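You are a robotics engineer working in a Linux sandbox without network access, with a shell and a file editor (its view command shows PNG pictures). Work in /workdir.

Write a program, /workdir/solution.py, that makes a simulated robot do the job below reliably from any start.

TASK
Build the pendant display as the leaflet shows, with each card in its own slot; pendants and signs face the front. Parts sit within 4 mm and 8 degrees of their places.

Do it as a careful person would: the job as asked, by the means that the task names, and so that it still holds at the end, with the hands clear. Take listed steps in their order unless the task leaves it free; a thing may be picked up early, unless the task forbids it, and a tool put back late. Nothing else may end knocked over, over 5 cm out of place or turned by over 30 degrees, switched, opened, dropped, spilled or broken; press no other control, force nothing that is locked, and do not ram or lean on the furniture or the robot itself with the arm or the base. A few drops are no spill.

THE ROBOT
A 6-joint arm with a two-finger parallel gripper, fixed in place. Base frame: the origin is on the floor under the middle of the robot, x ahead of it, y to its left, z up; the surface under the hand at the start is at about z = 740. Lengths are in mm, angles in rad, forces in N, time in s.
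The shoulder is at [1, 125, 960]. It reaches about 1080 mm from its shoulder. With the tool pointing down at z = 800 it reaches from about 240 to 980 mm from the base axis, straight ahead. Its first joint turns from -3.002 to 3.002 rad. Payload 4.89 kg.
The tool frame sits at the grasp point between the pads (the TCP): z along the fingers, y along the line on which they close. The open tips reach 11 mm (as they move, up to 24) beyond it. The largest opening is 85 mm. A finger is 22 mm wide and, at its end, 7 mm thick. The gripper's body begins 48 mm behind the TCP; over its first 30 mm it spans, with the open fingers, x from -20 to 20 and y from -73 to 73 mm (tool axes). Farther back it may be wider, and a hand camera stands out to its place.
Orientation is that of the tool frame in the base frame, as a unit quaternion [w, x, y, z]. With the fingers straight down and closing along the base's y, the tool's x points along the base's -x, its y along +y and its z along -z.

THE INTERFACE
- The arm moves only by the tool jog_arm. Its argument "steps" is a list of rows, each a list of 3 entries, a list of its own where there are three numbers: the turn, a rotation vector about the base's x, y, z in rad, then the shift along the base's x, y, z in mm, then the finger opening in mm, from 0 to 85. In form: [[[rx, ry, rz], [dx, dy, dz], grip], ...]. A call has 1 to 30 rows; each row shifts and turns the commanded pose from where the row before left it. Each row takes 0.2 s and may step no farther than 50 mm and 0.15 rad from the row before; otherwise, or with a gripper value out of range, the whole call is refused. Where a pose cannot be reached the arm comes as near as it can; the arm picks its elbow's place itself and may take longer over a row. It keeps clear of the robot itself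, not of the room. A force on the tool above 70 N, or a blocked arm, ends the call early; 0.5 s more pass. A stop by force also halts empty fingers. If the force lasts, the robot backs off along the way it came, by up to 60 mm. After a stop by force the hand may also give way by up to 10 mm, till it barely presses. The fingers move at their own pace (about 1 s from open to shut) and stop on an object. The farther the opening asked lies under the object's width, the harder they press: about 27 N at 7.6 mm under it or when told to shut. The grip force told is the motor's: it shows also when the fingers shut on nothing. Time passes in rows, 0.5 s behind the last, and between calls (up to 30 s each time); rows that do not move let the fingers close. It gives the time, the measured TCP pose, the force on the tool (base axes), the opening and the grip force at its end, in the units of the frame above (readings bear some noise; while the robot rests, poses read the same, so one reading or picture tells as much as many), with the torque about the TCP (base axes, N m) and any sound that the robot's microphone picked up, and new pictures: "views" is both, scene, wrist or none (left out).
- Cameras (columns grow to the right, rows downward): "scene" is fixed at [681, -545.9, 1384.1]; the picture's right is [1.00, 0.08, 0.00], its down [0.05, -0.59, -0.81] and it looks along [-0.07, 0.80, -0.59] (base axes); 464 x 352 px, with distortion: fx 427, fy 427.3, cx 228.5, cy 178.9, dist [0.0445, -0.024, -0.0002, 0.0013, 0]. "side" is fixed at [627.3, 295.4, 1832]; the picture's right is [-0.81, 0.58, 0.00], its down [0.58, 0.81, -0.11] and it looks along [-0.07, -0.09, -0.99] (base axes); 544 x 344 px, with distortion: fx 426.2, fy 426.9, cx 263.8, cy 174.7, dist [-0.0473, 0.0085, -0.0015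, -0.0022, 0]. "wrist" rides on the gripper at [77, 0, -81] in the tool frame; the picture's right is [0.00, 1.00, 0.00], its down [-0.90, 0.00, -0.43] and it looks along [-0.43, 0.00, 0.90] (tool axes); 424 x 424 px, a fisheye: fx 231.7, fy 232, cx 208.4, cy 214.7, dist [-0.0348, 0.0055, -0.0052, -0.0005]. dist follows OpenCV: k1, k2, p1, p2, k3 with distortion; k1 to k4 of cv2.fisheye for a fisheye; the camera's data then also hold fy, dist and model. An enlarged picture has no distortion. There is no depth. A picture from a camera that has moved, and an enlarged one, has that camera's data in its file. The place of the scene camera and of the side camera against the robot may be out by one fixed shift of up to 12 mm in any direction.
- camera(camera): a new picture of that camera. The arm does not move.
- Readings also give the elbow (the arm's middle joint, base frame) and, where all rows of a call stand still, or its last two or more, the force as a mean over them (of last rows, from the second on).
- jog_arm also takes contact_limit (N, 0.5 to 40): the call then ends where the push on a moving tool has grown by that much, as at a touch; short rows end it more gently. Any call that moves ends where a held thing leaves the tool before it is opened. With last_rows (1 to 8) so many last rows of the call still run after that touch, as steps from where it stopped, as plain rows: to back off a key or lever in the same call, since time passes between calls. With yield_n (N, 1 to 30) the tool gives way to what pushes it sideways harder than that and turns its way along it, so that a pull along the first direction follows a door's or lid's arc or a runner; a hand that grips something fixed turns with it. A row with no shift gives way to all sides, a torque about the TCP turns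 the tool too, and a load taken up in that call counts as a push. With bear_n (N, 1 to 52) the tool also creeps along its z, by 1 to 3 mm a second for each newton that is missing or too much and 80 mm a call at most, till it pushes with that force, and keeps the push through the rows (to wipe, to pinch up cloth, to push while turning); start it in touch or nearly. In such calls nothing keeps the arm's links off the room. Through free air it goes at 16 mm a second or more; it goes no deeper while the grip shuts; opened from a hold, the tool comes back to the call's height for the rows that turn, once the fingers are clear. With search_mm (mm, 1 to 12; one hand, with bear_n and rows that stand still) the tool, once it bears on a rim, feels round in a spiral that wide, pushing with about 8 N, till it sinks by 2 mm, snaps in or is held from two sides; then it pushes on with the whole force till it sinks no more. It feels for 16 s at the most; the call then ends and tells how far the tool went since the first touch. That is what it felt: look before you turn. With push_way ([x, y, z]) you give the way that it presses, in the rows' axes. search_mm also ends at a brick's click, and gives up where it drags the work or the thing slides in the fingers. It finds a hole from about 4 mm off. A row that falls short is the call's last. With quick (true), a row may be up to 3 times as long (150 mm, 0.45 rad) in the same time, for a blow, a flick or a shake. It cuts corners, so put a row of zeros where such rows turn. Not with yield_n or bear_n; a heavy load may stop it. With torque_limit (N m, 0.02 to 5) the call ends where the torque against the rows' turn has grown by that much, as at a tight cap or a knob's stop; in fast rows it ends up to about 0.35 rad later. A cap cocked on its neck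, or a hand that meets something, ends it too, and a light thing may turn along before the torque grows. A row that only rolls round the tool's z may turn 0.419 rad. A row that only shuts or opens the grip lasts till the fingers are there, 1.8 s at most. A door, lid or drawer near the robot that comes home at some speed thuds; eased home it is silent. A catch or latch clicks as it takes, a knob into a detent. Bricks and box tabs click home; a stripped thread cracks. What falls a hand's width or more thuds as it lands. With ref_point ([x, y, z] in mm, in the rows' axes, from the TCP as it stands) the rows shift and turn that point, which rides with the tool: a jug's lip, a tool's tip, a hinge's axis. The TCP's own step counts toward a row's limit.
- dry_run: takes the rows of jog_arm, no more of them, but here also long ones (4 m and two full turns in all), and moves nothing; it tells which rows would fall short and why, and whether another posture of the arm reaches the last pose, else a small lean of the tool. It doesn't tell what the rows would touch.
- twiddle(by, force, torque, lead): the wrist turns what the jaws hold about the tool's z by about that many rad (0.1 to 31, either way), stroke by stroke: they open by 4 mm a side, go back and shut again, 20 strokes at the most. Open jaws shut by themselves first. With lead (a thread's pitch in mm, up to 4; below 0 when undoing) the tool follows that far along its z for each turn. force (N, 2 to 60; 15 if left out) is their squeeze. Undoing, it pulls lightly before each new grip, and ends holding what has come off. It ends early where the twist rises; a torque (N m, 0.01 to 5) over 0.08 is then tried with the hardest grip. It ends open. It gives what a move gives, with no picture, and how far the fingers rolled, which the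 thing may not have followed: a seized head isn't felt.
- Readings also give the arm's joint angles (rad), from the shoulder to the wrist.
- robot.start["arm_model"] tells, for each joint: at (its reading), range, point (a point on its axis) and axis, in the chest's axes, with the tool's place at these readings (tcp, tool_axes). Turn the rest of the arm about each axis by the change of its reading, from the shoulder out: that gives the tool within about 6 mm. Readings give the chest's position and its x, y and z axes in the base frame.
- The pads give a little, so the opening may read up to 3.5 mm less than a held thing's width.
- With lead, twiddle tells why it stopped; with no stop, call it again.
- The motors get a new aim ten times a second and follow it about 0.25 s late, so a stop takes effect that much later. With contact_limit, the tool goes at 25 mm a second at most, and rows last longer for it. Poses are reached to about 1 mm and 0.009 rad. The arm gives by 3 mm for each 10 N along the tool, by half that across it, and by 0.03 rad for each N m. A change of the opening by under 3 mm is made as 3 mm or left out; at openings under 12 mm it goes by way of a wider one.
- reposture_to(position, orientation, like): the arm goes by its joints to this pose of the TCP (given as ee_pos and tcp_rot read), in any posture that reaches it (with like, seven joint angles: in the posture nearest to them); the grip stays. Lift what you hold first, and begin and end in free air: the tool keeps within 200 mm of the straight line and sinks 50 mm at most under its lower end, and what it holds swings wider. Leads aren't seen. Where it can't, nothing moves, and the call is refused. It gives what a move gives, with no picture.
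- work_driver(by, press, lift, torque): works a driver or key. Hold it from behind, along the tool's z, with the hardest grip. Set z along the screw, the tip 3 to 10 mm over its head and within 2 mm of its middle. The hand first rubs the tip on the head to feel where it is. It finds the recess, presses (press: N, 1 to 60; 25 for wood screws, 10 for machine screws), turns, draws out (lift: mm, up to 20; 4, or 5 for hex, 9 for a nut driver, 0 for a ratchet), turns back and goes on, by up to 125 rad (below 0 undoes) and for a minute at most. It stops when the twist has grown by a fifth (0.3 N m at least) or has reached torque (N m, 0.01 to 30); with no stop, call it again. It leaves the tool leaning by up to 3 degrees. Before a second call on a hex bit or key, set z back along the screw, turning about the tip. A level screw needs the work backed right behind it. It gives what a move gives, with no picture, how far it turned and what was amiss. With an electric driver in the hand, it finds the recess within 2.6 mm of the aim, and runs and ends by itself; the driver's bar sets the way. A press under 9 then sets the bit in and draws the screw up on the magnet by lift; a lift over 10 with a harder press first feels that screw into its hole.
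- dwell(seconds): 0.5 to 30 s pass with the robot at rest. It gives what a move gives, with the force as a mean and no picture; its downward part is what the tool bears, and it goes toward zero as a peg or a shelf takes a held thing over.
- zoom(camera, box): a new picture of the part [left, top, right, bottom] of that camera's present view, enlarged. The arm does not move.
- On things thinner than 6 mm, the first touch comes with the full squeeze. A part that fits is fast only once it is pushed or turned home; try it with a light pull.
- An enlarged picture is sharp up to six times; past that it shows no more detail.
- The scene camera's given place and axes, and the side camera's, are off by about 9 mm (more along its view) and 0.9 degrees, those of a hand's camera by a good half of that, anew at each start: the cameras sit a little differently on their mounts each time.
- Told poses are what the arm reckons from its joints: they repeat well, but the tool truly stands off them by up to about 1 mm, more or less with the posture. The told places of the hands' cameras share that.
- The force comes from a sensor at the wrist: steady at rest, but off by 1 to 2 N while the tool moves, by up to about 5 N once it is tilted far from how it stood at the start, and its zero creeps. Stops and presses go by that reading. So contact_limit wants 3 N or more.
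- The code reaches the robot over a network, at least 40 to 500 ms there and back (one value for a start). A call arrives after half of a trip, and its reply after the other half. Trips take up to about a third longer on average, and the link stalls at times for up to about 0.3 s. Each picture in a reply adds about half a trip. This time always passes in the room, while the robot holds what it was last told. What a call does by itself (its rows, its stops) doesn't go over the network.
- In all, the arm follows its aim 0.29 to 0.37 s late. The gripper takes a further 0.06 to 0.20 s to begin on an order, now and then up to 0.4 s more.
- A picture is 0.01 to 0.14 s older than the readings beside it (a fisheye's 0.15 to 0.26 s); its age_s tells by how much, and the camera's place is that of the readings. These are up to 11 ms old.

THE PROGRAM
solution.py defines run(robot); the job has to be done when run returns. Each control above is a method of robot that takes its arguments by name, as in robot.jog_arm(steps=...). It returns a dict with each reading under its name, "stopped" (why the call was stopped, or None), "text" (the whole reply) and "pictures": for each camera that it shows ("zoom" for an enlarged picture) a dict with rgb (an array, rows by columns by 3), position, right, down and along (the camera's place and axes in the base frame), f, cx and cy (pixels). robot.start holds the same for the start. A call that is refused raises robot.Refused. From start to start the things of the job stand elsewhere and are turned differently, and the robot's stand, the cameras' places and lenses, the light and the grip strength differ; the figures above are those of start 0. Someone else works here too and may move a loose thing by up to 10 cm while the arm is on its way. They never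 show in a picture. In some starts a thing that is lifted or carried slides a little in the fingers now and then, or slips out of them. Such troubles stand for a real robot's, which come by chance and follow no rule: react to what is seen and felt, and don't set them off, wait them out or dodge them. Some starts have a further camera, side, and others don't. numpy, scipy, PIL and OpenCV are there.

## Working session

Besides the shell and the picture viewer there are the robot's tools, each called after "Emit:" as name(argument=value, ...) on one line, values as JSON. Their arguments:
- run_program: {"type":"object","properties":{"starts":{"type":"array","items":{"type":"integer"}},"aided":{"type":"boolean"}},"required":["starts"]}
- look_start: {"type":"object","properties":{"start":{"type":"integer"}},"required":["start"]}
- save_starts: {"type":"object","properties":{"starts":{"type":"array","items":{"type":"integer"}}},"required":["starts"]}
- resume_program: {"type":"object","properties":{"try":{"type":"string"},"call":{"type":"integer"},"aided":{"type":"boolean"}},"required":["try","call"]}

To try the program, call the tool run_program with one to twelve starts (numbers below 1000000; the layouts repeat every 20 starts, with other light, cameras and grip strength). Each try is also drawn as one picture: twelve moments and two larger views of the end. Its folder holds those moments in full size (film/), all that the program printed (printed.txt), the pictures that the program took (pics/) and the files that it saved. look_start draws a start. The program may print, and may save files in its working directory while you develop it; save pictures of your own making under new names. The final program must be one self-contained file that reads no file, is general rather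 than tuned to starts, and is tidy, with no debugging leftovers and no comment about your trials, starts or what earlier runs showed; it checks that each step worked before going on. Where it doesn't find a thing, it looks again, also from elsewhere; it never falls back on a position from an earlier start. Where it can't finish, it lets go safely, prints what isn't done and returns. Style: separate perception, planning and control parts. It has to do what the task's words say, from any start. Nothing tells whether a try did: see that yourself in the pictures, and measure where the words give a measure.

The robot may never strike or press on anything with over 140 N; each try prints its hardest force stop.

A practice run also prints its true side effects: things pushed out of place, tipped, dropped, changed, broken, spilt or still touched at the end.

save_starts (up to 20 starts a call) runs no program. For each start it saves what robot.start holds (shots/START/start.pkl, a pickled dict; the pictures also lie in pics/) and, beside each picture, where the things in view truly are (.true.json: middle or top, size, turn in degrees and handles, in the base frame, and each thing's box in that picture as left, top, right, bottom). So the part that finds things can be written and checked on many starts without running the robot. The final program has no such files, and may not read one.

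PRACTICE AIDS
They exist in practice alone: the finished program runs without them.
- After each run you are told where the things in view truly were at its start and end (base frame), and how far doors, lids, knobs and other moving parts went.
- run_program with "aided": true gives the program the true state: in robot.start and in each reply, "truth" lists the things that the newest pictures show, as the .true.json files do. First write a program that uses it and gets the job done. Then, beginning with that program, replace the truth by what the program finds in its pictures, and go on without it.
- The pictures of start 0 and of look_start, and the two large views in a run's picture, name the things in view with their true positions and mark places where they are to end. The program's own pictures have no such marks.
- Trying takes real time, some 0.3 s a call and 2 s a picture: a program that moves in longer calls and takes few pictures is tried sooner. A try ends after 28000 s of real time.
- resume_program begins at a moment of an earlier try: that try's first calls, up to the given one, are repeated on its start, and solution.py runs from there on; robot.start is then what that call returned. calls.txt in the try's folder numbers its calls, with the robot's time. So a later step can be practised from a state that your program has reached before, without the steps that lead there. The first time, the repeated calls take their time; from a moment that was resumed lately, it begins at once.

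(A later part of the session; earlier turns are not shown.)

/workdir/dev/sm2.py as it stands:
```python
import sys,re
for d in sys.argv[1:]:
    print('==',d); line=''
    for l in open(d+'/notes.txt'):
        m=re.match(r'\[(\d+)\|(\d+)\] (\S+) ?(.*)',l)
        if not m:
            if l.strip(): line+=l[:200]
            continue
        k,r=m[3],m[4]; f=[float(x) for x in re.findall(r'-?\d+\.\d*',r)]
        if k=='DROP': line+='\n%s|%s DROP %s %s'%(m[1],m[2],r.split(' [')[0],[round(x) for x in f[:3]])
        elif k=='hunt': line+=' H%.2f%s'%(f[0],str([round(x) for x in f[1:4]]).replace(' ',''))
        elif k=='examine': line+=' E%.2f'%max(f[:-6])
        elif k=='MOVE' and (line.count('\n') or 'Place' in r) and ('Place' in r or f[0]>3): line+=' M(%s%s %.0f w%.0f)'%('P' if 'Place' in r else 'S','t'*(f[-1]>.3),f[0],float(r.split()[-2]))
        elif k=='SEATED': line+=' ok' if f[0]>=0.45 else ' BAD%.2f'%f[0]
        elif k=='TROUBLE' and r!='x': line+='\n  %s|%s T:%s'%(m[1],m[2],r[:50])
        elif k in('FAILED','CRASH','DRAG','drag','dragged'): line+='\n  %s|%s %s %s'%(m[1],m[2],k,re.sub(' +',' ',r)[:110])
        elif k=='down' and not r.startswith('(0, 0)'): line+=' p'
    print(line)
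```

Emit:
run_program(starts=[20,28,34,36,38,39])

```text
start 20: the program ran to its end; ended at 1052 s after 468 calls; force stops 0; side effects: none; picture: runs/017_start20/film.png
truly, at the start (base frame, mm): display base middle [645.0, 206.0, 749.0], turned -129.0 degrees; stepped side middle [393.0, 362.0, 810.0], turned -45.0 degrees; stepped side middle [501.0, 470.0, 810.0], turned -45.0 degrees; slotted rail middle [259.0, 501.0, 749.0], turned 44.0 degrees; slotted rail middle [373.0, 489.0, 767.0], turned 45.0 degrees; slotted rail middle [547.0, 334.0, 749.0], turned -129.0 degrees; header sign middle [482.0, 380.0, 773.0], turned -135.0 degrees; brass nameplate middle [761.0, -28.0, 773.0], turned -47.0 degrees; round pendant card middle [871.0, 74.0, 775.0], turned -47.0 degrees; bar pendant card middle [844.0, -49.0, 775.0], turned -47.0 degrees; ring pendant card middle [861.0, 163.0, 775.0], turned -47.0 degrees; diamond pendant card middle [834.0, 39.0, 775.0], turned -47.0 degrees; bar pendant card middle [747.0, 57.0, 775.0], turned -47.0 degrees; ring pendant card middle [959.0, 57.0, 775.0], turned -47.0 degrees; diamond pendant card middle [882.0, -14.0, 775.0], turned -47.0 degrees; round pendant card middle [784.0, 92.0, 775.0], turned -47.0 degrees
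truly, at the end (base frame, mm): display base middle [644.0, 206.0, 749.0], turned -128.0 degrees; stepped side middle [737.0, 299.0, 814.0], turned -128.0 degrees; stepped side middle [576.0, 95.0, 814.0], turned -128.0 degrees; slotted rail middle [676.0, 181.0, 825.0], turned 52.0 degrees; slotted rail middle [648.0, 203.0, 803.0], turned 52.0 degrees; slotted rail middle [620.0, 225.0, 781.0], turned -128.0 degrees; header sign middle [699.0, 164.0, 879.0], turned -128.0 degrees; brass nameplate middle [590.0, 250.0, 764.0], turned -128.0 degrees; round pendant card middle [673.0, 298.0, 807.0], turned -128.0 degrees; bar pendant card middle [636.0, 250.0, 807.0], turned -128.0 degrees; ring pendant card middle [600.0, 204.0, 807.0], turned -128.0 degrees; diamond pendant card middle [563.0, 156.0, 807.0], turned -128.0 degrees; bar pendant card middle [703.0, 274.0, 829.0], turned -128.0 degrees; ring pendant card middle [665.0, 228.0, 829.0], turned -128.0 degrees; diamond pendant card middle [628.0, 180.0, 829.0], turned -128.0 degrees; round pendant card middle [590.0, 136.0, 829.0], turned -128.0 degrees
The display is built.

start 28: the program ran to its end; ended at 1283 s after 471 calls; force stops 0; side effects: none; picture: runs/017_start28/film.png
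truly, at the start (base frame, mm): display base middle [530.0, 224.0, 749.0], turned -43.0 degrees; stepped side middle [252.0, 291.0, 810.0], turned -45.0 degrees; stepped side middle [359.0, 399.0, 810.0], turned -45.0 degrees; slotted rail middle [195.0, 455.0, 767.0], turned 45.0 degrees; slotted rail middle [232.0, 419.0, 767.0], turned 45.0 degrees; slotted rail middle [228.0, 328.0, 767.0], turned -135.0 degrees; header sign middle [341.0, 310.0, 773.0], turned -135.0 degrees; brass nameplate middle [609.0, -107.0, 773.0], turned -45.0 degrees; round pendant card middle [715.0, -2.0, 775.0], turned -45.0 degrees; bar pendant card middle [692.0, -125.0, 775.0], turned -45.0 degrees; ring pendant card middle [702.0, 87.0, 775.0], turned -45.0 degrees; diamond pendant card middle [679.0, -38.0, 775.0], turned -45.0 degrees; bar pendant card middle [591.0, -23.0, 775.0], turned -45.0 degrees; ring pendant card middle [803.0, -16.0, 775.0], turned -45.0 degrees; diamond pendant card middle [729.0, -89.0, 775.0], turned -45.0 degrees; round pendant card middle [627.0, 13.0, 775.0], turned -45.0 degrees
truly, at the end (base frame, mm): display base middle [530.0, 224.0, 749.0], turned -44.0 degrees; stepped side middle [635.0, 145.0, 814.0], turned -44.0 degrees; stepped side middle [446.0, 324.0, 814.0], turned -44.0 degrees; slotted rail middle [533.0, 227.0, 803.0], turned -44.0 degrees; slotted rail middle [558.0, 253.0, 825.0], turned -44.0 degrees; slotted rail middle [509.0, 201.0, 781.0], turned 136.0 degrees; header sign middle [578.0, 274.0, 879.0], turned -44.0 degrees; brass nameplate middle [482.0, 174.0, 764.0], turned -44.0 degrees; round pendant card middle [442.0, 261.0, 807.0], turned -44.0 degrees; bar pendant card middle [485.0, 219.0, 807.0], turned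 -44.0 degrees; ring pendant card middle [528.0, 178.0, 807.0], turned -44.0 degrees; diamond pendant card middle [573.0, 138.0, 807.0], turned -44.0 degrees; bar pendant card middle [467.0, 288.0, 829.0], turned -44.0 degrees; ring pendant card middle [512.0, 249.0, 829.0], turned -44.0 degrees; diamond pendant card middle [556.0, 207.0, 829.0], turned -44.0 degrees; round pendant card middle [596.0, 164.0, 829.0], turned -44.0 degrees
black diamond card: the part slipped out of the fingers.
black diamond card: the part slipped out of the fingers.
The display is built.

start 34: the program ran to its end; ended at 1563 s after 646 calls; force stops 0; side effects: none; picture: runs/017_start34/film.png
truly, at the start (base frame, mm): display base middle [547.0, 292.0, 749.0], turned -41.0 degrees; stepped side middle [287.0, 397.0, 810.0], turned -45.0 degrees; stepped side middle [395.0, 505.0, 810.0], turned -45.0 degrees; slotted rail middle [230.0, 562.0, 767.0], turned 45.0 degrees; slotted rail middle [267.0, 525.0, 767.0], turned 45.0 degrees; slotted rail middle [426.0, 370.0, 767.0], turned 46.0 degrees; header sign middle [376.0, 416.0, 773.0], turned -135.0 degrees; brass nameplate middle [646.0, -4.0, 773.0], turned -45.0 degrees; round pendant card middle [752.0, 102.0, 775.0], turned -45.0 degrees; bar pendant card middle [730.0, -22.0, 775.0], turned -45.0 degrees; ring pendant card middle [739.0, 190.0, 775.0], turned -45.0 degrees; diamond pendant card middle [716.0, 65.0, 775.0], turned -45.0 degrees; bar pendant card middle [628.0, 80.0, 775.0], turned -45.0 degrees; ring pendant card middle [840.0, 88.0, 775.0], turned -45.0 degrees; diamond pendant card middle [767.0, 15.0, 775.0], turned -45.0 degrees; round pendant card middle [665.0,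 116.0, 775.0], turned -45.0 degrees
truly, at the end (base frame, mm): display base middle [547.0, 292.0, 749.0], turned -41.0 degrees; stepped side middle [458.0, 388.0, 814.0], turned -41.0 degrees; stepped side middle [656.0, 219.0, 814.0], turned -41.0 degrees; slotted rail middle [550.0, 297.0, 803.0], turned -41.0 degrees; slotted rail middle [527.0, 269.0, 781.0], turned -40.0 degrees; slotted rail middle [574.0, 323.0, 825.0], turned -41.0 degrees; header sign middle [592.0, 344.0, 879.0], turned -41.0 degrees; brass nameplate middle [502.0, 240.0, 764.0], turned -41.0 degrees; round pendant card middle [457.0, 325.0, 807.0], turned -40.0 degrees; bar pendant card middle [503.0, 287.0, 807.0], turned -41.0 degrees; ring pendant card middle [550.0, 251.0, 807.0], turned -40.0 degrees; diamond pendant card middle [593.0, 208.0, 807.0], turned -40.0 degrees; bar pendant card middle [480.0, 353.0, 829.0], turned -41.0 degrees; ring pendant card middle [526.0, 314.0, 829.0], turned -41.0 degrees; diamond pendant card middle [574.0, 279.0, 829.0], turned -41.0 degrees; round pendant card middle [616.0, 235.0, 829.0], turned -41.0 degrees
middle rail: the part slipped out of the fingers.
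top rail: the fingers met something at the rail.
top rail: the rail is not where it was.
top rail: the rail is not where it was.
black diamond card: the part slipped out of the fingers.
white round card: the part slipped out of the fingers.
The display is built.

start 36: the program ran to its end; ended at 1116 s after 439 calls; force stops 0; side effects: none; picture: runs/017_start36/film.png
truly, at the start (base frame, mm): display base middle [639.0, 193.0, 749.0], turned -52.0 degrees; stepped side middle [373.0, 275.0, 810.0], turned -46.0 degrees; stepped side middle [482.0, 381.0, 810.0], turned -46.0 degrees; slotted rail middle [262.0, 390.0, 767.0], turned 42.0 degrees; slotted rail middle [355.0, 403.0, 767.0], turned 44.0 degrees; slotted rail middle [391.0, 366.0, 767.0], turned 44.0 degrees; header sign middle [462.0, 293.0, 773.0], turned -136.0 degrees; brass nameplate middle [752.0, -98.0, 773.0], turned -48.0 degrees; round pendant card middle [864.0, 1.0, 775.0], turned -48.0 degrees; bar pendant card middle [835.0, -121.0, 775.0], turned -48.0 degrees; ring pendant card middle [856.0, 90.0, 775.0], turned -48.0 degrees; diamond pendant card middle [826.0, -33.0, 775.0], turned -48.0 degrees; bar pendant card middle [739.0, -14.0, 775.0], turned -48.0 degrees; ring pendant card middle [951.0, -18.0, 775.0], turned -48.0 degrees; diamond pendant card middle [874.0, -87.0, 775.0], turned -48.0 degrees; round pendant card middle [777.0, 20.0, 775.0], turned -48.0 degrees
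truly, at the end (base frame, mm): display base middle [639.0, 193.0, 749.0], turned -52.0 degrees; stepped side middle [571.0, 305.0, 814.0], turned -52.0 degrees; stepped side middle [730.0, 99.0, 814.0], turned -52.0 degrees; slotted rail middle [643.0, 196.0, 803.0], turned 128.0 degrees; slotted rail middle [672.0, 217.0, 825.0], turned 127.0 degrees; slotted rail middle [615.0, 174.0, 781.0], turned 128.0 degrees; header sign middle [693.0, 236.0, 879.0], turned -52.0 degrees; brass nameplate middle [586.0, 151.0, 764.0], turned -52.0 degrees; round pendant card middle [560.0, 245.0, 807.0], turned -52.0 degrees; bar pendant card middle [594.0, 196.0, 807.0], turned -52.0 degrees; ring pendant card middle [632.0, 149.0, 807.0], turned -52.0 degrees; diamond pendant card middle [668.0, 102.0, 807.0], turned -52.0 degrees; bar pendant card middle [586.0, 265.0, 829.0], turned -52.0 degrees; ring pendant card middle [622.0, 218.0, 829.0], turned -52.0 degrees; diamond pendant card middle [660.0, 171.0, 829.0], turned -52.0 degrees; round pendant card middle [696.0, 122.0, 829.0], turned -52.0 degrees
The display is built.

start 38: the program ran to its end; ended at 1029 s after 440 calls; force stops 0; side effects: none; picture: runs/017_start38/film.png
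truly, at the start (base frame, mm): display base middle [646.0, 212.0, 749.0], turned -155.0 degrees; stepped side middle [395.0, 363.0, 810.0], turned -45.0 degrees; stepped side middle [503.0, 470.0, 810.0], turned -45.0 degrees; slotted rail middle [339.0, 527.0, 767.0], turned 45.0 degrees; slotted rail middle [376.0, 490.0, 767.0], turned 45.0 degrees; slotted rail middle [412.0, 454.0, 767.0], turned 45.0 degrees; header sign middle [485.0, 381.0, 773.0], turned -135.0 degrees; brass nameplate middle [755.0, -41.0, 773.0], turned -45.0 degrees; round pendant card middle [862.0, 65.0, 775.0], turned -45.0 degrees; bar pendant card middle [839.0, -59.0, 775.0], turned -45.0 degrees; ring pendant card middle [849.0, 153.0, 775.0], turned -45.0 degrees; diamond pendant card middle [825.0, 29.0, 775.0], turned -45.0 degrees; bar pendant card middle [738.0, 43.0, 775.0], turned -45.0 degrees; ring pendant card middle [950.0, 51.0, 775.0], turned -45.0 degrees; diamond pendant card middle [876.0, -23.0, 775.0], turned -45.0 degrees; round pendant card middle [774.0, 79.0, 775.0], turned -45.0 degrees
truly, at the end (base frame, mm): display base middle [646.0, 212.0, 749.0], turned -155.0 degrees; stepped side middle [771.0, 253.0, 814.0], turned -155.0 degrees; stepped side middle [535.0, 144.0, 814.0], turned -155.0 degrees; slotted rail middle [648.0, 208.0, 803.0], turned 25.0 degrees; slotted rail middle [663.0, 175.0, 825.0], turned 25.0 degrees; slotted rail middle [633.0, 240.0, 781.0], turned 25.0 degrees; header sign middle [676.0, 150.0, 879.0], turned -155.0 degrees; brass nameplate middle [617.0, 273.0, 764.0], turned -155.0 degrees; round pendant card middle [713.0, 281.0, 807.0], turned -155.0 degrees; bar pendant card middle [659.0, 255.0, 807.0], turned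 -155.0 degrees; ring pendant card middle [604.0, 230.0, 807.0], turned -155.0 degrees; diamond pendant card middle [552.0, 201.0, 807.0], turned -155.0 degrees; bar pendant card middle [728.0, 247.0, 829.0], turned -155.0 degrees; ring pendant card middle [674.0, 222.0, 829.0], turned -155.0 degrees; diamond pendant card middle [620.0, 197.0, 829.0], turned -155.0 degrees; round pendant card middle [565.0, 172.0, 829.0], turned -155.0 degrees
The display is built.

start 39: the program ran to its end; ended at 2093 s after 766 calls; force stops 0; side effects: none; picture: runs/017_start39/film.png
truly, at the start (base frame, mm): display base middle [638.0, 112.0, 749.0], turned 46.0 degrees; stepped side middle [358.0, 256.0, 810.0], turned -45.0 degrees; stepped side middle [465.0, 363.0, 810.0], turned -45.0 degrees; slotted rail middle [301.0, 420.0, 767.0], turned 45.0 degrees; slotted rail middle [338.0, 383.0, 767.0], turned 45.0 degrees; slotted rail middle [375.0, 347.0, 767.0], turned 45.0 degrees; header sign middle [447.0, 274.0, 773.0], turned -135.0 degrees; brass nameplate middle [713.0, -140.0, 773.0], turned -47.0 degrees; round pendant card middle [823.0, -38.0, 775.0], turned -47.0 degrees; bar pendant card middle [797.0, -161.0, 775.0], turned -47.0 degrees; ring pendant card middle [812.0, 51.0, 775.0], turned -47.0 degrees; diamond pendant card middle [786.0, -73.0, 775.0], turned -47.0 degrees; bar pendant card middle [698.0, -56.0, 775.0], turned -47.0 degrees; ring pendant card middle [911.0, -55.0, 775.0], turned -47.0 degrees; diamond pendant card middle [835.0, -126.0, 775.0], turned -47.0 degrees; round pendant card middle [736.0, -21.0, 775.0], turned -47.0 degrees
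truly, at the end (base frame, mm): display base middle [642.0, 108.0, 749.0], turned 47.0 degrees; stepped side middle [721.0, 213.0, 814.0], turned 47.0 degrees; stepped side middle [542.0, 24.0, 814.0], turned 47.0 degrees; slotted rail middle [639.0, 112.0, 803.0], turned 47.0 degrees; slotted rail middle [613.0, 137.0, 825.0], turned 47.0 degrees; slotted rail middle [665.0, 87.0, 781.0], turned 47.0 degrees; header sign middle [592.0, 155.0, 879.0], turned 47.0 degrees; brass nameplate middle [691.0, 61.0, 764.0], turned 47.0 degrees; round pendant card middle [606.0, 20.0, 807.0], turned 47.0 degrees; bar pendant card middle [647.0, 64.0, 807.0], turned 47.0 degrees; ring pendant card middle [688.0, 107.0, 807.0], turned 47.0 degrees; diamond pendant card middle [728.0, 152.0, 807.0], turned 47.0 degrees; bar pendant card middle [576.0, 48.0, 829.0], turned 47.0 degrees; ring pendant card middle [621.0, 89.0, 829.0], turned 47.0 degrees; diamond pendant card middle [662.0, 132.0, 829.0], turned 47.0 degrees; round pendant card middle [704.0, 176.0, 829.0], turned 47.0 degrees
right side: the part slipped out of the fingers.
bottom rail: the rail is not where it was.
middle rail: the part slipped out of the fingers.
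middle rail: the part slipped out of the fingers.
middle rail: the part slipped out of the fingers.
top rail: the fingers met something at the rail.
teal bar card: the part slipped out of the fingers.
teal ring card: the part slipped out of the fingers.
white bar card: the part slipped out of the fingers.
The display is built.
```

```bash
cd /workdir && ls runs/017_start39 runs/017_start39/film && python3 dev/sm2.py runs/017_* | cut -c1-400
```

```text
runs/017_start39:
calls.txt
film
film.png
log.pkl
notes.txt
pics
printed.txt
solution.py

runs/017_start39/film:
00_0s.png
01_70s.png
02_130s.png
03_197s.png
04_320s.png
05_446s.png
06_738s.png
07_1018s.png
08_1257s.png
09_1471s.png
10_1813s.png
11_2093s.png
== runs/017_start20
 p p p ok E0.75 ok ok ok ok ok ok ok ok ok ok ok ok ok ok ok p ok ok ok ok ok ok ok ok ok ok ok ok ok ok ok ok ok ok
== runs/017_start28
 ok ok ok ok ok ok
  165|63 T:the part slipped out of the fingers H1.30[640,-74,775] E0.80
  193|75 T:the part slipped out of the fingers H1.34[631,-65,781] E0.66 M(S 5 w2) ok ok ok ok ok ok ok ok ok ok ok ok ok ok ok ok ok ok ok ok ok ok ok ok ok ok ok
== runs/017_start34
 M(P 3 w24) E0.87 ok p ok ok
  147|57 T:the part slipped out of the fingers H1.78[296,492,775] E0.47 E0.58 ok M(Pt 20 w18)
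  201|79 T:the fingers met something at the rail E0.56 M(Pt 21 w18)
  217|84 T:the rail is not where it was E0.60 M(S 8 w24)
  232|89 T:the rail is not where it was E0.54 H2.09[297,493,767] E0.81 ok ok
  309|117 T:the part slipped out of the fingers H1.32[678,29,774] E0.79 ok ok ok ok ok ok ok
  475|170 T:the part slipped out of the fingers H1.76[458,326,807] E0.85 ok ok ok ok ok ok ok ok ok ok ok ok E0.79 ok ok ok ok ok ok ok ok ok ok ok ok ok ok ok E0.79 ok ok ok ok ok ok ok
== runs/017_start36
 ok ok ok ok ok ok ok ok ok ok p p ok ok ok ok ok ok ok p p p ok ok ok ok ok ok ok ok ok ok ok ok ok ok ok ok
== runs/017_start38
 ok ok ok ok ok ok ok ok ok ok ok ok ok ok ok ok ok p p p ok ok ok ok ok ok ok ok ok ok ok ok ok ok ok ok
== runs/017_start39
 ok E0.70 ok
  93|35 T:the part slipped out of the fingers H1.49[730,227,818] E0.69 ok
  142|57 T:the rail is not where it was E0.88 ok
  191|76 T:the part slipped out of the fingers H2.54[559,189,749] E0.89
  218|86 T:the part slipped out of the fingers H2.07[357,371,767] E0.80
  245|96 T:the part slipped out of the fingers H2.15[353,374,767] E0.87 ok
  293|117 T:the fingers met something at the rail E0.88 ok ok ok ok ok
  430|161 T:the part slipped out of the fingers H1.50[704,-56,774] E0.73 M(S 13 w2) ok
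  482|180 T:the part slipped out of the fingers H1.43[913,-52,775] E0.85 ok ok ok ok
  593|215 T:the part slipped out of the fingers H2.62[751,-47,758] E0.90 M(S 18 w44) ok ok ok p p p p p p p p p p p p p p p ok ok ok ok ok ok ok ok ok ok ok ok ok ok ok ok
```

View /workdir/runs/017_start39/film.png

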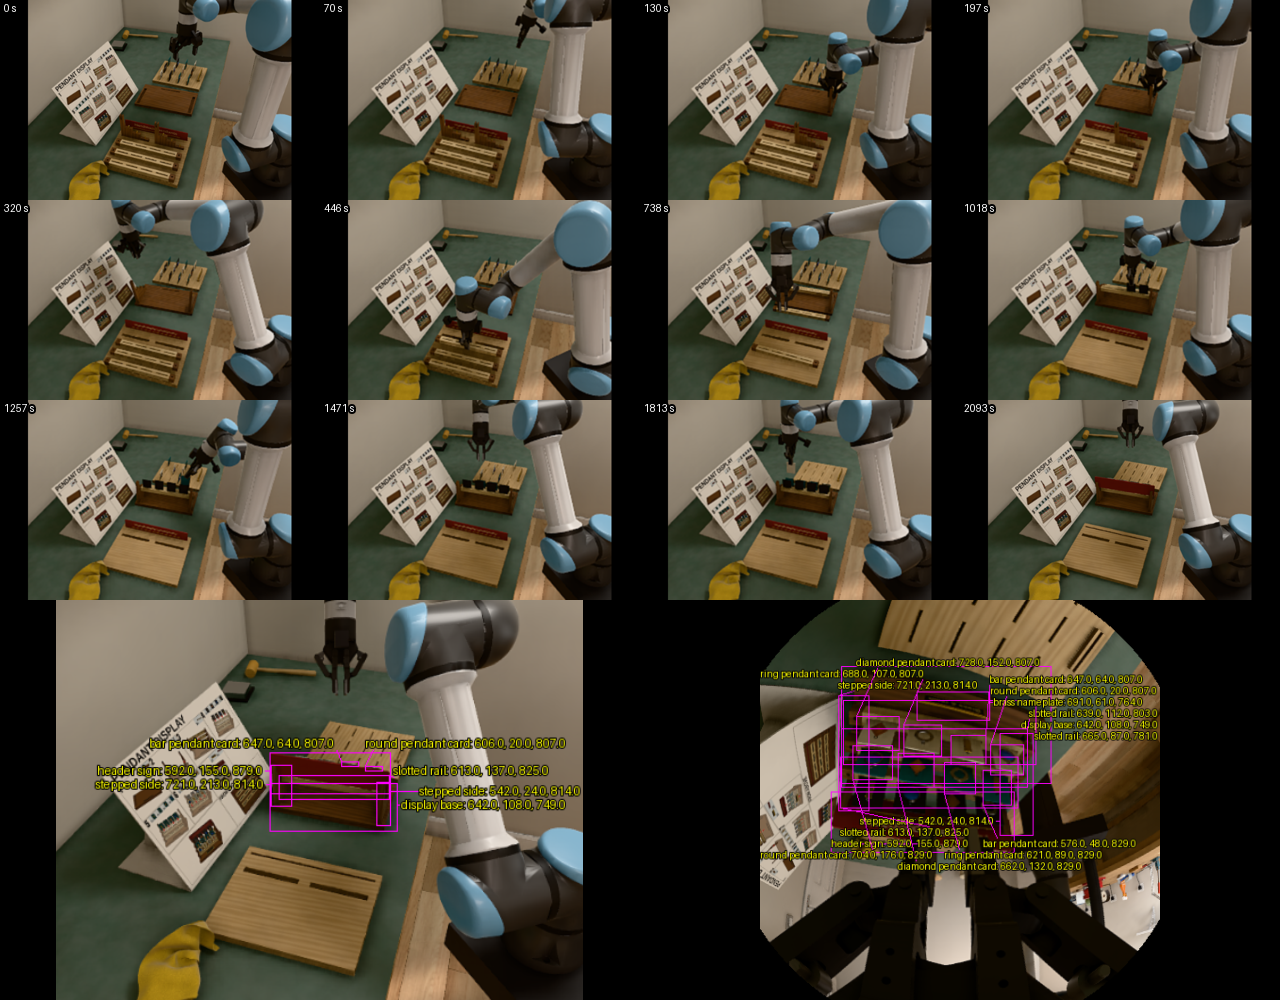

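```bash
cd /workdir && grep -v "rival\|orient" runs/017_start39/notes.txt | awk '/MOVE header/{p=1} p' | cut -c1-170 | head -60
```

```text
[676|242] MOVE header header 0.3 Seat [  0.  69. 110.   0.   0.   0.] [-0.     0.    66.193  0.     3.142  0.   ] 4.0 0.0
[682|244] pick header [ 6.051 -1.05   0.049 -0.012  0.    -0.001]
[685|246] pick header [ 0.    -0.081  0.092 -0.001  0.    -0.001]
[687|246] grip 4.1 [-1.   1.2  0.9]
[692|248] base 0.75 [-0.257  1.635  0.928 -0.     0.    -0.001]
[692|248] held 0.84 [-0.024  0.194 -0.364  0.005  0.022  0.   ]
[692|248] miss 2.02 [-0.321 -1.72  26.144 -0.004  0.019 -0.006]
[695|250] base 0.73 [-0.109  0.207 -0.151 -0.     0.     0.001]
[695|250] held 0.85 [-0.013  0.223 -0.141  0.006  0.012 -0.   ]
[695|250] miss 1.26 [ 0.665  0.205 -0.879  0.001 -0.006 -0.006]
[698|252] base 0.71 [ 0.122  0.143 -0.077 -0.     0.    -0.   ]
[698|252] held 0.84 [-0.02   0.141 -0.342  0.005  0.02   0.001]
[698|252] miss 0.37 [0.239 0.171 0.317 0.001 0.002 0.001]
[700|252] STOP stopped in row 25: the force on the tool changed by as muc [-0.6  0.8  1.4]
[700|252] down (0, 0) True [ 0.    -0.321  9.716 -0.002  0.009 -0.004] 9.7 [-0.6  0.8  1.4]
[702|252] STOP stopped in row 9: the force on the tool changed by as much [-0.9  0.8  1. ]
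[702|252] down (0, -4.5) True [ 0.781 -4.302 31.616  0.     0.004 -0.004] 31.6 [-0.9  0.8  1. ]
[704|252] STOP stopped in row 25: the force on the tool changed by as muc [-0.4  0.7  0.5]
[704|252] down (0, 0) True [ 0.128 -0.25   9.616  0.     0.004 -0.004] 9.6 [-0.4  0.7  0.5]
[706|252] STOP stopped in row 25: the force on the tool changed by as muc [-0.3  0.6  1.3]
[706|252] down (-1.5, 0) True [-0.592  0.007  9.616 -0.     0.002 -0.004] 9.6 [-0.3  0.6  1.3]
[708|252] STOP stopped in row 25: the force on the tool changed by as muc [-0.7  0.8  1.1]
[708|252] down (1.5, 0) True [ 1.665 -0.204  9.516 -0.     0.002 -0.004] 9.5 [-0.7  0.8  1.1]
[710|252] STOP stopped in row 25: the force on the tool changed by as muc [-0.4  0.5  0.9]
[710|252] down (0, 1.3) True [ 0.363  0.423  9.516 -0.002  0.003 -0.004] 9.5 [-0.4  0.5  0.9]
[712|252] STOP stopped in row 24: the force on the tool changed by as muc [-1.4  1.6  1. ]
[712|252] down (0, -1.3) True [ 0.722 -0.953  9.516 -0.     0.002 -0.004] 9.5 [-1.4  1.6  1. ]
[714|252] STOP stopped in row 25: the force on the tool changed by as muc [-0.5  0.6  1.5]
[714|252] down (-3, 0) True [-2.735 -0.634  9.816 -0.     0.002 -0.004] 9.8 [-0.5  0.6  1.5]
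[716|252] STOP stopped in row 25: the force on the tool changed by as muc [-0.5  0.7  1.2]
[716|252] down (3, 0) True [ 3.639 -0.406  9.816 -0.     0.002 -0.004] 9.8 [-0.5  0.7  1.2]
[718|252] STOP stopped in row 9: the force on the tool changed by as much [0.  1.2 0.5]
[718|252] down (0, 2.6) True [ 0.762  2.654 31.716 -0.     0.002 -0.004] 31.7 [0.  1.2 0.5]
[720|252] STOP stopped in row 24: the force on the tool changed by as muc [-3.8  3.2  1.9]
[720|252] down (0, -2.6) True [ 0.641 -1.366  9.719  0.005  0.    -0.004] 9.7 [-3.8  3.2  1.9]
[722|252] STOP stopped in row 25: the force on the tool changed by as muc [-0.1  0.2  0.8]
[722|252] down (-1.5, 1.3) True [-1.231  0.616  9.717 -0.001  0.001 -0.004] 9.7 [-0.1  0.2  0.8]
[724|252] STOP stopped in row 24: the force on the tool changed by as muc [-1.1  1.1  1.2]
[724|252] down (1.5, -1.3) True [ 1.622 -0.86   9.817  0.001  0.002 -0.004] 9.8 [-1.1  1.1  1.2]
[726|252] STOP stopped in row 25: the force on the tool changed by as muc [-1.   0.1  0.8]
[726|252] down (1.5, 1.3) True [ 1.85   0.546  9.716  0.     0.004 -0.004] 9.7 [-1.   0.1  0.8]
[728|252] STOP stopped in row 16: the force on the tool changed by as muc [-1.   0.5  0.6]
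[728|252] down (-1.5, -1.3) True [-1.359 -0.937 20.816  0.001  0.006  0.001] 20.8 [-1.   0.5  0.6]
[730|252] STOP stopped in row 25: the force on the tool changed by as muc [-0.8  0.8  1. ]
[730|252] down (-4.5, 0) True [-4.341  0.051  9.216 -0.001  0.002 -0.002] 9.2 [-0.8  0.8  1. ]
[732|252] STOP stopped in row 30: the force on the tool changed by as muc [-0.7  0.5  0.6]
[732|252] down (4.5, 0) True [ 5.037  0.659  1.016  0.     0.004 -0.002] 1.0 [-0.7  0.5  0.6]
[736|253] base 0.8 [ 1.104 -1.294 -0.98   0.     0.     0.002]
[736|253] SEATED header 0.88 [-1.093  0.595  0.304  0.007 -0.002  0.001]
[736|253] MOVE nameplate nameplate 2.1 Seat [  0. -68.   8.   0.   0.   0.] [-0.     0.    48.161  0.     3.142  0.   ] 3.0 0.16
[740|254] pick nameplate [ 0.267  0.005  0.036 -0.006 -0.     0.002]
[742|255] pick nameplate [ 0.061  0.257  0.242  0.002 -0.    -0.004]
[744|255] grip 2.7 [-1.2  0.6 -0.1]
[747|256] base 0.74 [-2.29   1.074  1.053 -0.     0.     0.002]
[747|256] held 0.74 [ 0.299  0.127  0.004  0.001  0.    -0.001]
[747|256] miss 3.63 [ 2.398  1.297 24.788 -0.005 -0.003 -0.002]
[749|257] base 0.77 [ 0.344 -0.172  0.694 -0.     0.    -0.001]
[749|257] held 0.81 [ 0.366  0.119  0.004  0.001  0.    -0.001]
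[749|257] miss 0.76 [ 0.948 -0.296 -1.816 -0.006 -0.002 -0.002]
[751|257] STOP stopped in row 14: the force on the tool changed by as muc [-0.9  1.   0.4]
```

```bash
cd /workdir && grep -v "rival\|orient" runs/017_start34/notes.txt | awk -F'[][|]' '$2>=135 && $2<=262' | cut -c1-190; grep -v "rival\|orient" runs/017_start20/notes.txt | awk -F'[][|]' '$2>=25 && $2<=75' | cut -c1-170
```

```text
[137|54] base 0.79 [ 0.49  -0.811 -0.527 -0.    -0.    -0.   ]
[137|54] SEATED bottom rail 0.91 [-0.31  -0.056  0.25   0.005 -0.     0.001]
[137|54] MOVE middle rail rail 0.2 Seat [ 0.  5. 54.  0.  0.  0.] [-0.     0.    28.931  0.     3.142  0.   ] 24.0 0.0
[140|55] pick rail [-0.318  0.443  0.373  0.     0.     0.001]
[143|57] pick rail [ 0.11  -0.201  0.023  0.    -0.     0.   ]
[145|57] grip 24.0 [ 0.1 -0.3  0.4]
[147|57] STOP stopped in row 6: the held thing left the tool; the comman [-0.5  0.2  0.1]
[147|57] TROUBLE the part slipped out of the fingers
[157|61] base 0.76 [ 0.968  0.368 -0.926 -0.    -0.     0.002]
[157|61] tray 0.84 [ 0.362 -1.238 -0.366  0.    -0.    -0.002]
[157|61] hunt [((1.78), [296.0, 492.0, 775.0]), ((1.72), [296.0, 493.0, 766.0]), ((1.71), [295.0, 489.0, 780.0])]
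[162|63] examine rail [(0.47), (0.38)] [-0.964 -3.673 -2.548 -0.115  0.031 -0.016]
[168|65] examine rail [(0.58), (0.51)] [ 0.071 -1.915 -2.72   0.038 -0.013  0.013]
[168|65] MOVE middle rail rail 0.2 Seat [ 0.  5. 54.  0.  0.  0.] [-0.     0.    28.931  0.     3.142  0.   ] 24.0 0.0
[171|66] pick rail [-0.334 -0.167  0.751  0.     0.001  0.003]
[174|68] pick rail [ 0.522 -0.25   0.609  0.     0.001 -0.001]
[176|68] grip 24.0 [0.4 0.  1.2]
[180|70] base 0.78 [-1.348  0.579  1.365  0.    -0.    -0.001]
[180|70] held 0.75 [ 0.128 -0.216  0.565 -0.     0.01   0.001]
[180|70] held 0.75 [-0.055 -0.2    3.049 -0.     0.038  0.001]
[180|70] miss 1.3 [ 1.496 -0.225 85.159  0.004  0.005  0.001]
[183|72] base 0.79 [-0.213  0.033  0.444  0.    -0.    -0.   ]
[183|72] held 0.95 [-0.303 -0.348 -0.855 -0.     0.006  0.002]
[183|72] miss 1.68 [ 1.337  0.909  0.433 -0.003 -0.004  0.001]
[186|74] base 0.78 [ 0.123 -0.176 -0.114  0.    -0.     0.   ]
[186|74] held 0.95 [-0.318 -0.366 -0.853 -0.     0.006  0.002]
[186|74] miss 1.15 [-0.87   0.627  0.042 -0.003 -0.004  0.001]
[189|76] base 0.78 [-0.002  0.104  0.07   0.    -0.     0.   ]
[189|76] held 0.95 [-0.305 -0.287 -0.867 -0.     0.006  0.002]
[189|76] miss 0.76 [ 0.482  0.5   -0.21   0.004  0.001  0.001]
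[191|76] STOP stopped in row 19: the force on the tool changed by as muc [0.  0.3 0.6]
[191|76] down (0, 0) True [0.073 0.424 0.39  0.008 0.002 0.001] 0.4 [0.  0.3 0.6]
[195|77] base 0.79 [ 0.243 -1.224 -0.676 -0.    -0.    -0.   ]
[195|77] SEATED middle rail 0.89 [-0.528  0.274  0.106  0.006 -0.001 -0.   ]
[195|77] MOVE top rail rail 20.1 Place [-50.      0.     18.      0.      0.      3.142] [122.    -23.193   9.      0.      2.221   2.221] 18.0 0.66
[200|79] pick rail [-1.6    0.201 -5.223  0.    -0.001  0.001]
[201|79] STOP stopped in row 16: the force on the tool changed by as muc [-0.8  1.1  1.4]
[201|79] TROUBLE the fingers met something at the rail
[208|81] tray 0.9 [-0.023  0.017 -0.078  0.     0.    -0.   ]
[214|83] examine rail [(0.56), (0.51)] [ 0.954  0.904  3.311 -0.029  0.005  0.003]
[214|83] MOVE top rail rail 20.9 Place [ 0.  0. 18.  0.  0.  0.] [-0.    31.193  9.    -0.     2.221 -2.221] 18.0 0.66
[217|84] TROUBLE the rail is not where it was
[223|86] tray 0.91 [-0.022  0.124  0.038  0.     0.     0.   ]
[229|88] examine rail [(0.56), (0.6)] [ 0.491 11.564 11.355  1.399 -0.002 -0.006]
[229|88] MOVE top rail rail 7.6 Seat [ 0. 41. 76.  0.  0.  0.] [-0.     0.    36.931  0.     3.142  0.   ] 24.0 0.0
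[232|89] TROUBLE the rail is not where it was
[238|91] tray 0.9 [-0.075  0.075 -0.003  0.     0.     0.   ]
[243|93] examine rail [(0.5), (0.54)] [ 0.131 11.876  8.175  1.733 -0.005  0.003]
[251|97] base 0.76 [ 1.453  0.887 -0.929 -0.    -0.     0.001]
[251|97] tray 0.88 [ 0.29 -0.3  -0.31  0.    0.   -0.  ]
[251|97] hunt [((2.09), [297.0, 493.0, 767.0]), ((1.76), [297.0, 492.0, 774.0]), ((1.75), [297.0, 491.0, 771.0])]
[257|99] examine rail [(0.81), (0.56)] [-0.093  0.133  0.469  0.009 -0.001  0.   ]
[257|99] MOVE top rail rail 0.2 Seat [ 0. 41. 76.  0.  0.  0.] [-0.     0.    28.931  0.     3.142  0.   ] 24.0 0.0
[260|100] pick rail [-0.329  0.545  0.359  0.     0.     0.001]
[27|12] mount [ 8.798 -1.9   -6.112  0.01  -0.007 -0.007] [(0.8), (0.74), (0.82), (0.8), (0.81), (0.93), (0.8)]
[27|12] rail pattern 0.9086427092552185
[27|12] rail pattern 1.3918306678533554
[27|12] rail pattern 0.9278747405235966
[27|12] MOVE left side side 0.2 Seat [-130.      15.       8.       0.       0.       1.571] [20.     0.    70.298  0.     3.142  0.   ] 12.0 0.0
[29|13] pick side [ 1.245  0.619  0.031 -0.004 -0.001 -0.022]
[32|14] pick side [ 0.699 -0.273  0.127 -0.002  0.001 -0.009]
[34|14] grip 12.0 [-0.6  0.4  0.1]
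[38|16] base 0.88 [-0.256 -0.247  0.241 -0.    -0.     0.   ]
[38|16] held 0.77 [ 0.501 -0.024  0.112 -0.     0.     0.004]
[38|16] held 0.78 [ 0.434 -0.077  0.354 -0.     0.004  0.005]
[38|16] miss 1.89 [ 0.295 -1.846 70.287  0.002 -0.007 -0.005]
[41|18] base 0.86 [ 0.093  0.375 -0.297 -0.    -0.    -0.   ]
[41|18] held 0.81 [ 0.598  0.202 -0.002  0.001  0.001  0.002]
[41|18] miss 1.53 [ 0.015 -1.773  0.725 -0.005  0.    -0.003]
[44|20] base 0.83 [-0.117 -0.094  0.069 -0.    -0.     0.001]
[44|20] held 0.8 [0.513 0.19  0.05  0.002 0.    0.001]
[44|20] miss 1.17 [-0.555 -0.977 -0.295 -0.006 -0.    -0.003]
[47|22] base 0.86 [ 0.151 -0.145 -0.043 -0.    -0.    -0.002]
[47|22] held 0.8 [ 0.419  0.129 -0.002  0.001  0.001  0.001]
[47|22] held 0.8 [0.36  0.122 0.168 0.002 0.007 0.002]
[47|22] miss 0.85 [ 0.186  0.576  0.55   0.008 -0.     0.008]
[49|22] STOP stopped in row 11: the force on the tool changed by as muc [-0.6 -0.2  0.5]
[49|22] down (0, 0) True [ 0.483  0.133  8.336  0.006 -0.001  0.008] 8.3 [-0.6 -0.2  0.5]
[51|22] STOP stopped in row 11: the force on the tool changed by as muc [-0.8  0.5 -0.5]
[51|22] down (0, -4.5) True [ 0.125 -4.38  10.436  0.006 -0.001  0.008] 10.4 [-0.8  0.5 -0.5]
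[53|22] STOP stopped in row 12: the force on the tool changed by as muc [-0.8 -0.2  0.5]
[53|22] down (0, 0) True [ 0.714  0.07   8.151  0.006 -0.005  0.006] 8.1 [-0.8 -0.2  0.5]
[55|22] STOP stopped in row 12: the force on the tool changed by as muc [-0.4 -1.8  0.4]
[55|22] down (-1.5, 0) True [-0.848  0.147  7.806 -0.001  0.003  0.008] 7.8 [-0.4 -1.8  0.4]
[56|22] down (-1.5, 0) False [-0.226  0.133  2.759  0.004  0.     0.006] 2.8 [-0.9 -0.7 16.2]
[60|23] base 0.46 [-1.48  -3.66   0.554 -0.     0.    -0.037]
[60|23] SEATED left side 0.78 [-1.682  0.733  2.503  0.012  0.042  0.002]
[65|25] examine side [(0.75)] [-2.065 -1.533  1.274 -0.014  0.027  0.002]
[65|25] MOVE left side side 0.4 Seat [-130.      15.       8.       0.       0.       1.571] [20.     0.    70.298  0.     3.142  0.   ] 12.0 0.0
[67|26] pick side [ 0.079  0.572  0.136 -0.001  0.001 -0.   ]
[70|27] pick side [ 0.553  0.168  0.314 -0.     0.    -0.001]
[72|27] grip 12.0 [-0.9 -0.4  0.8]
```

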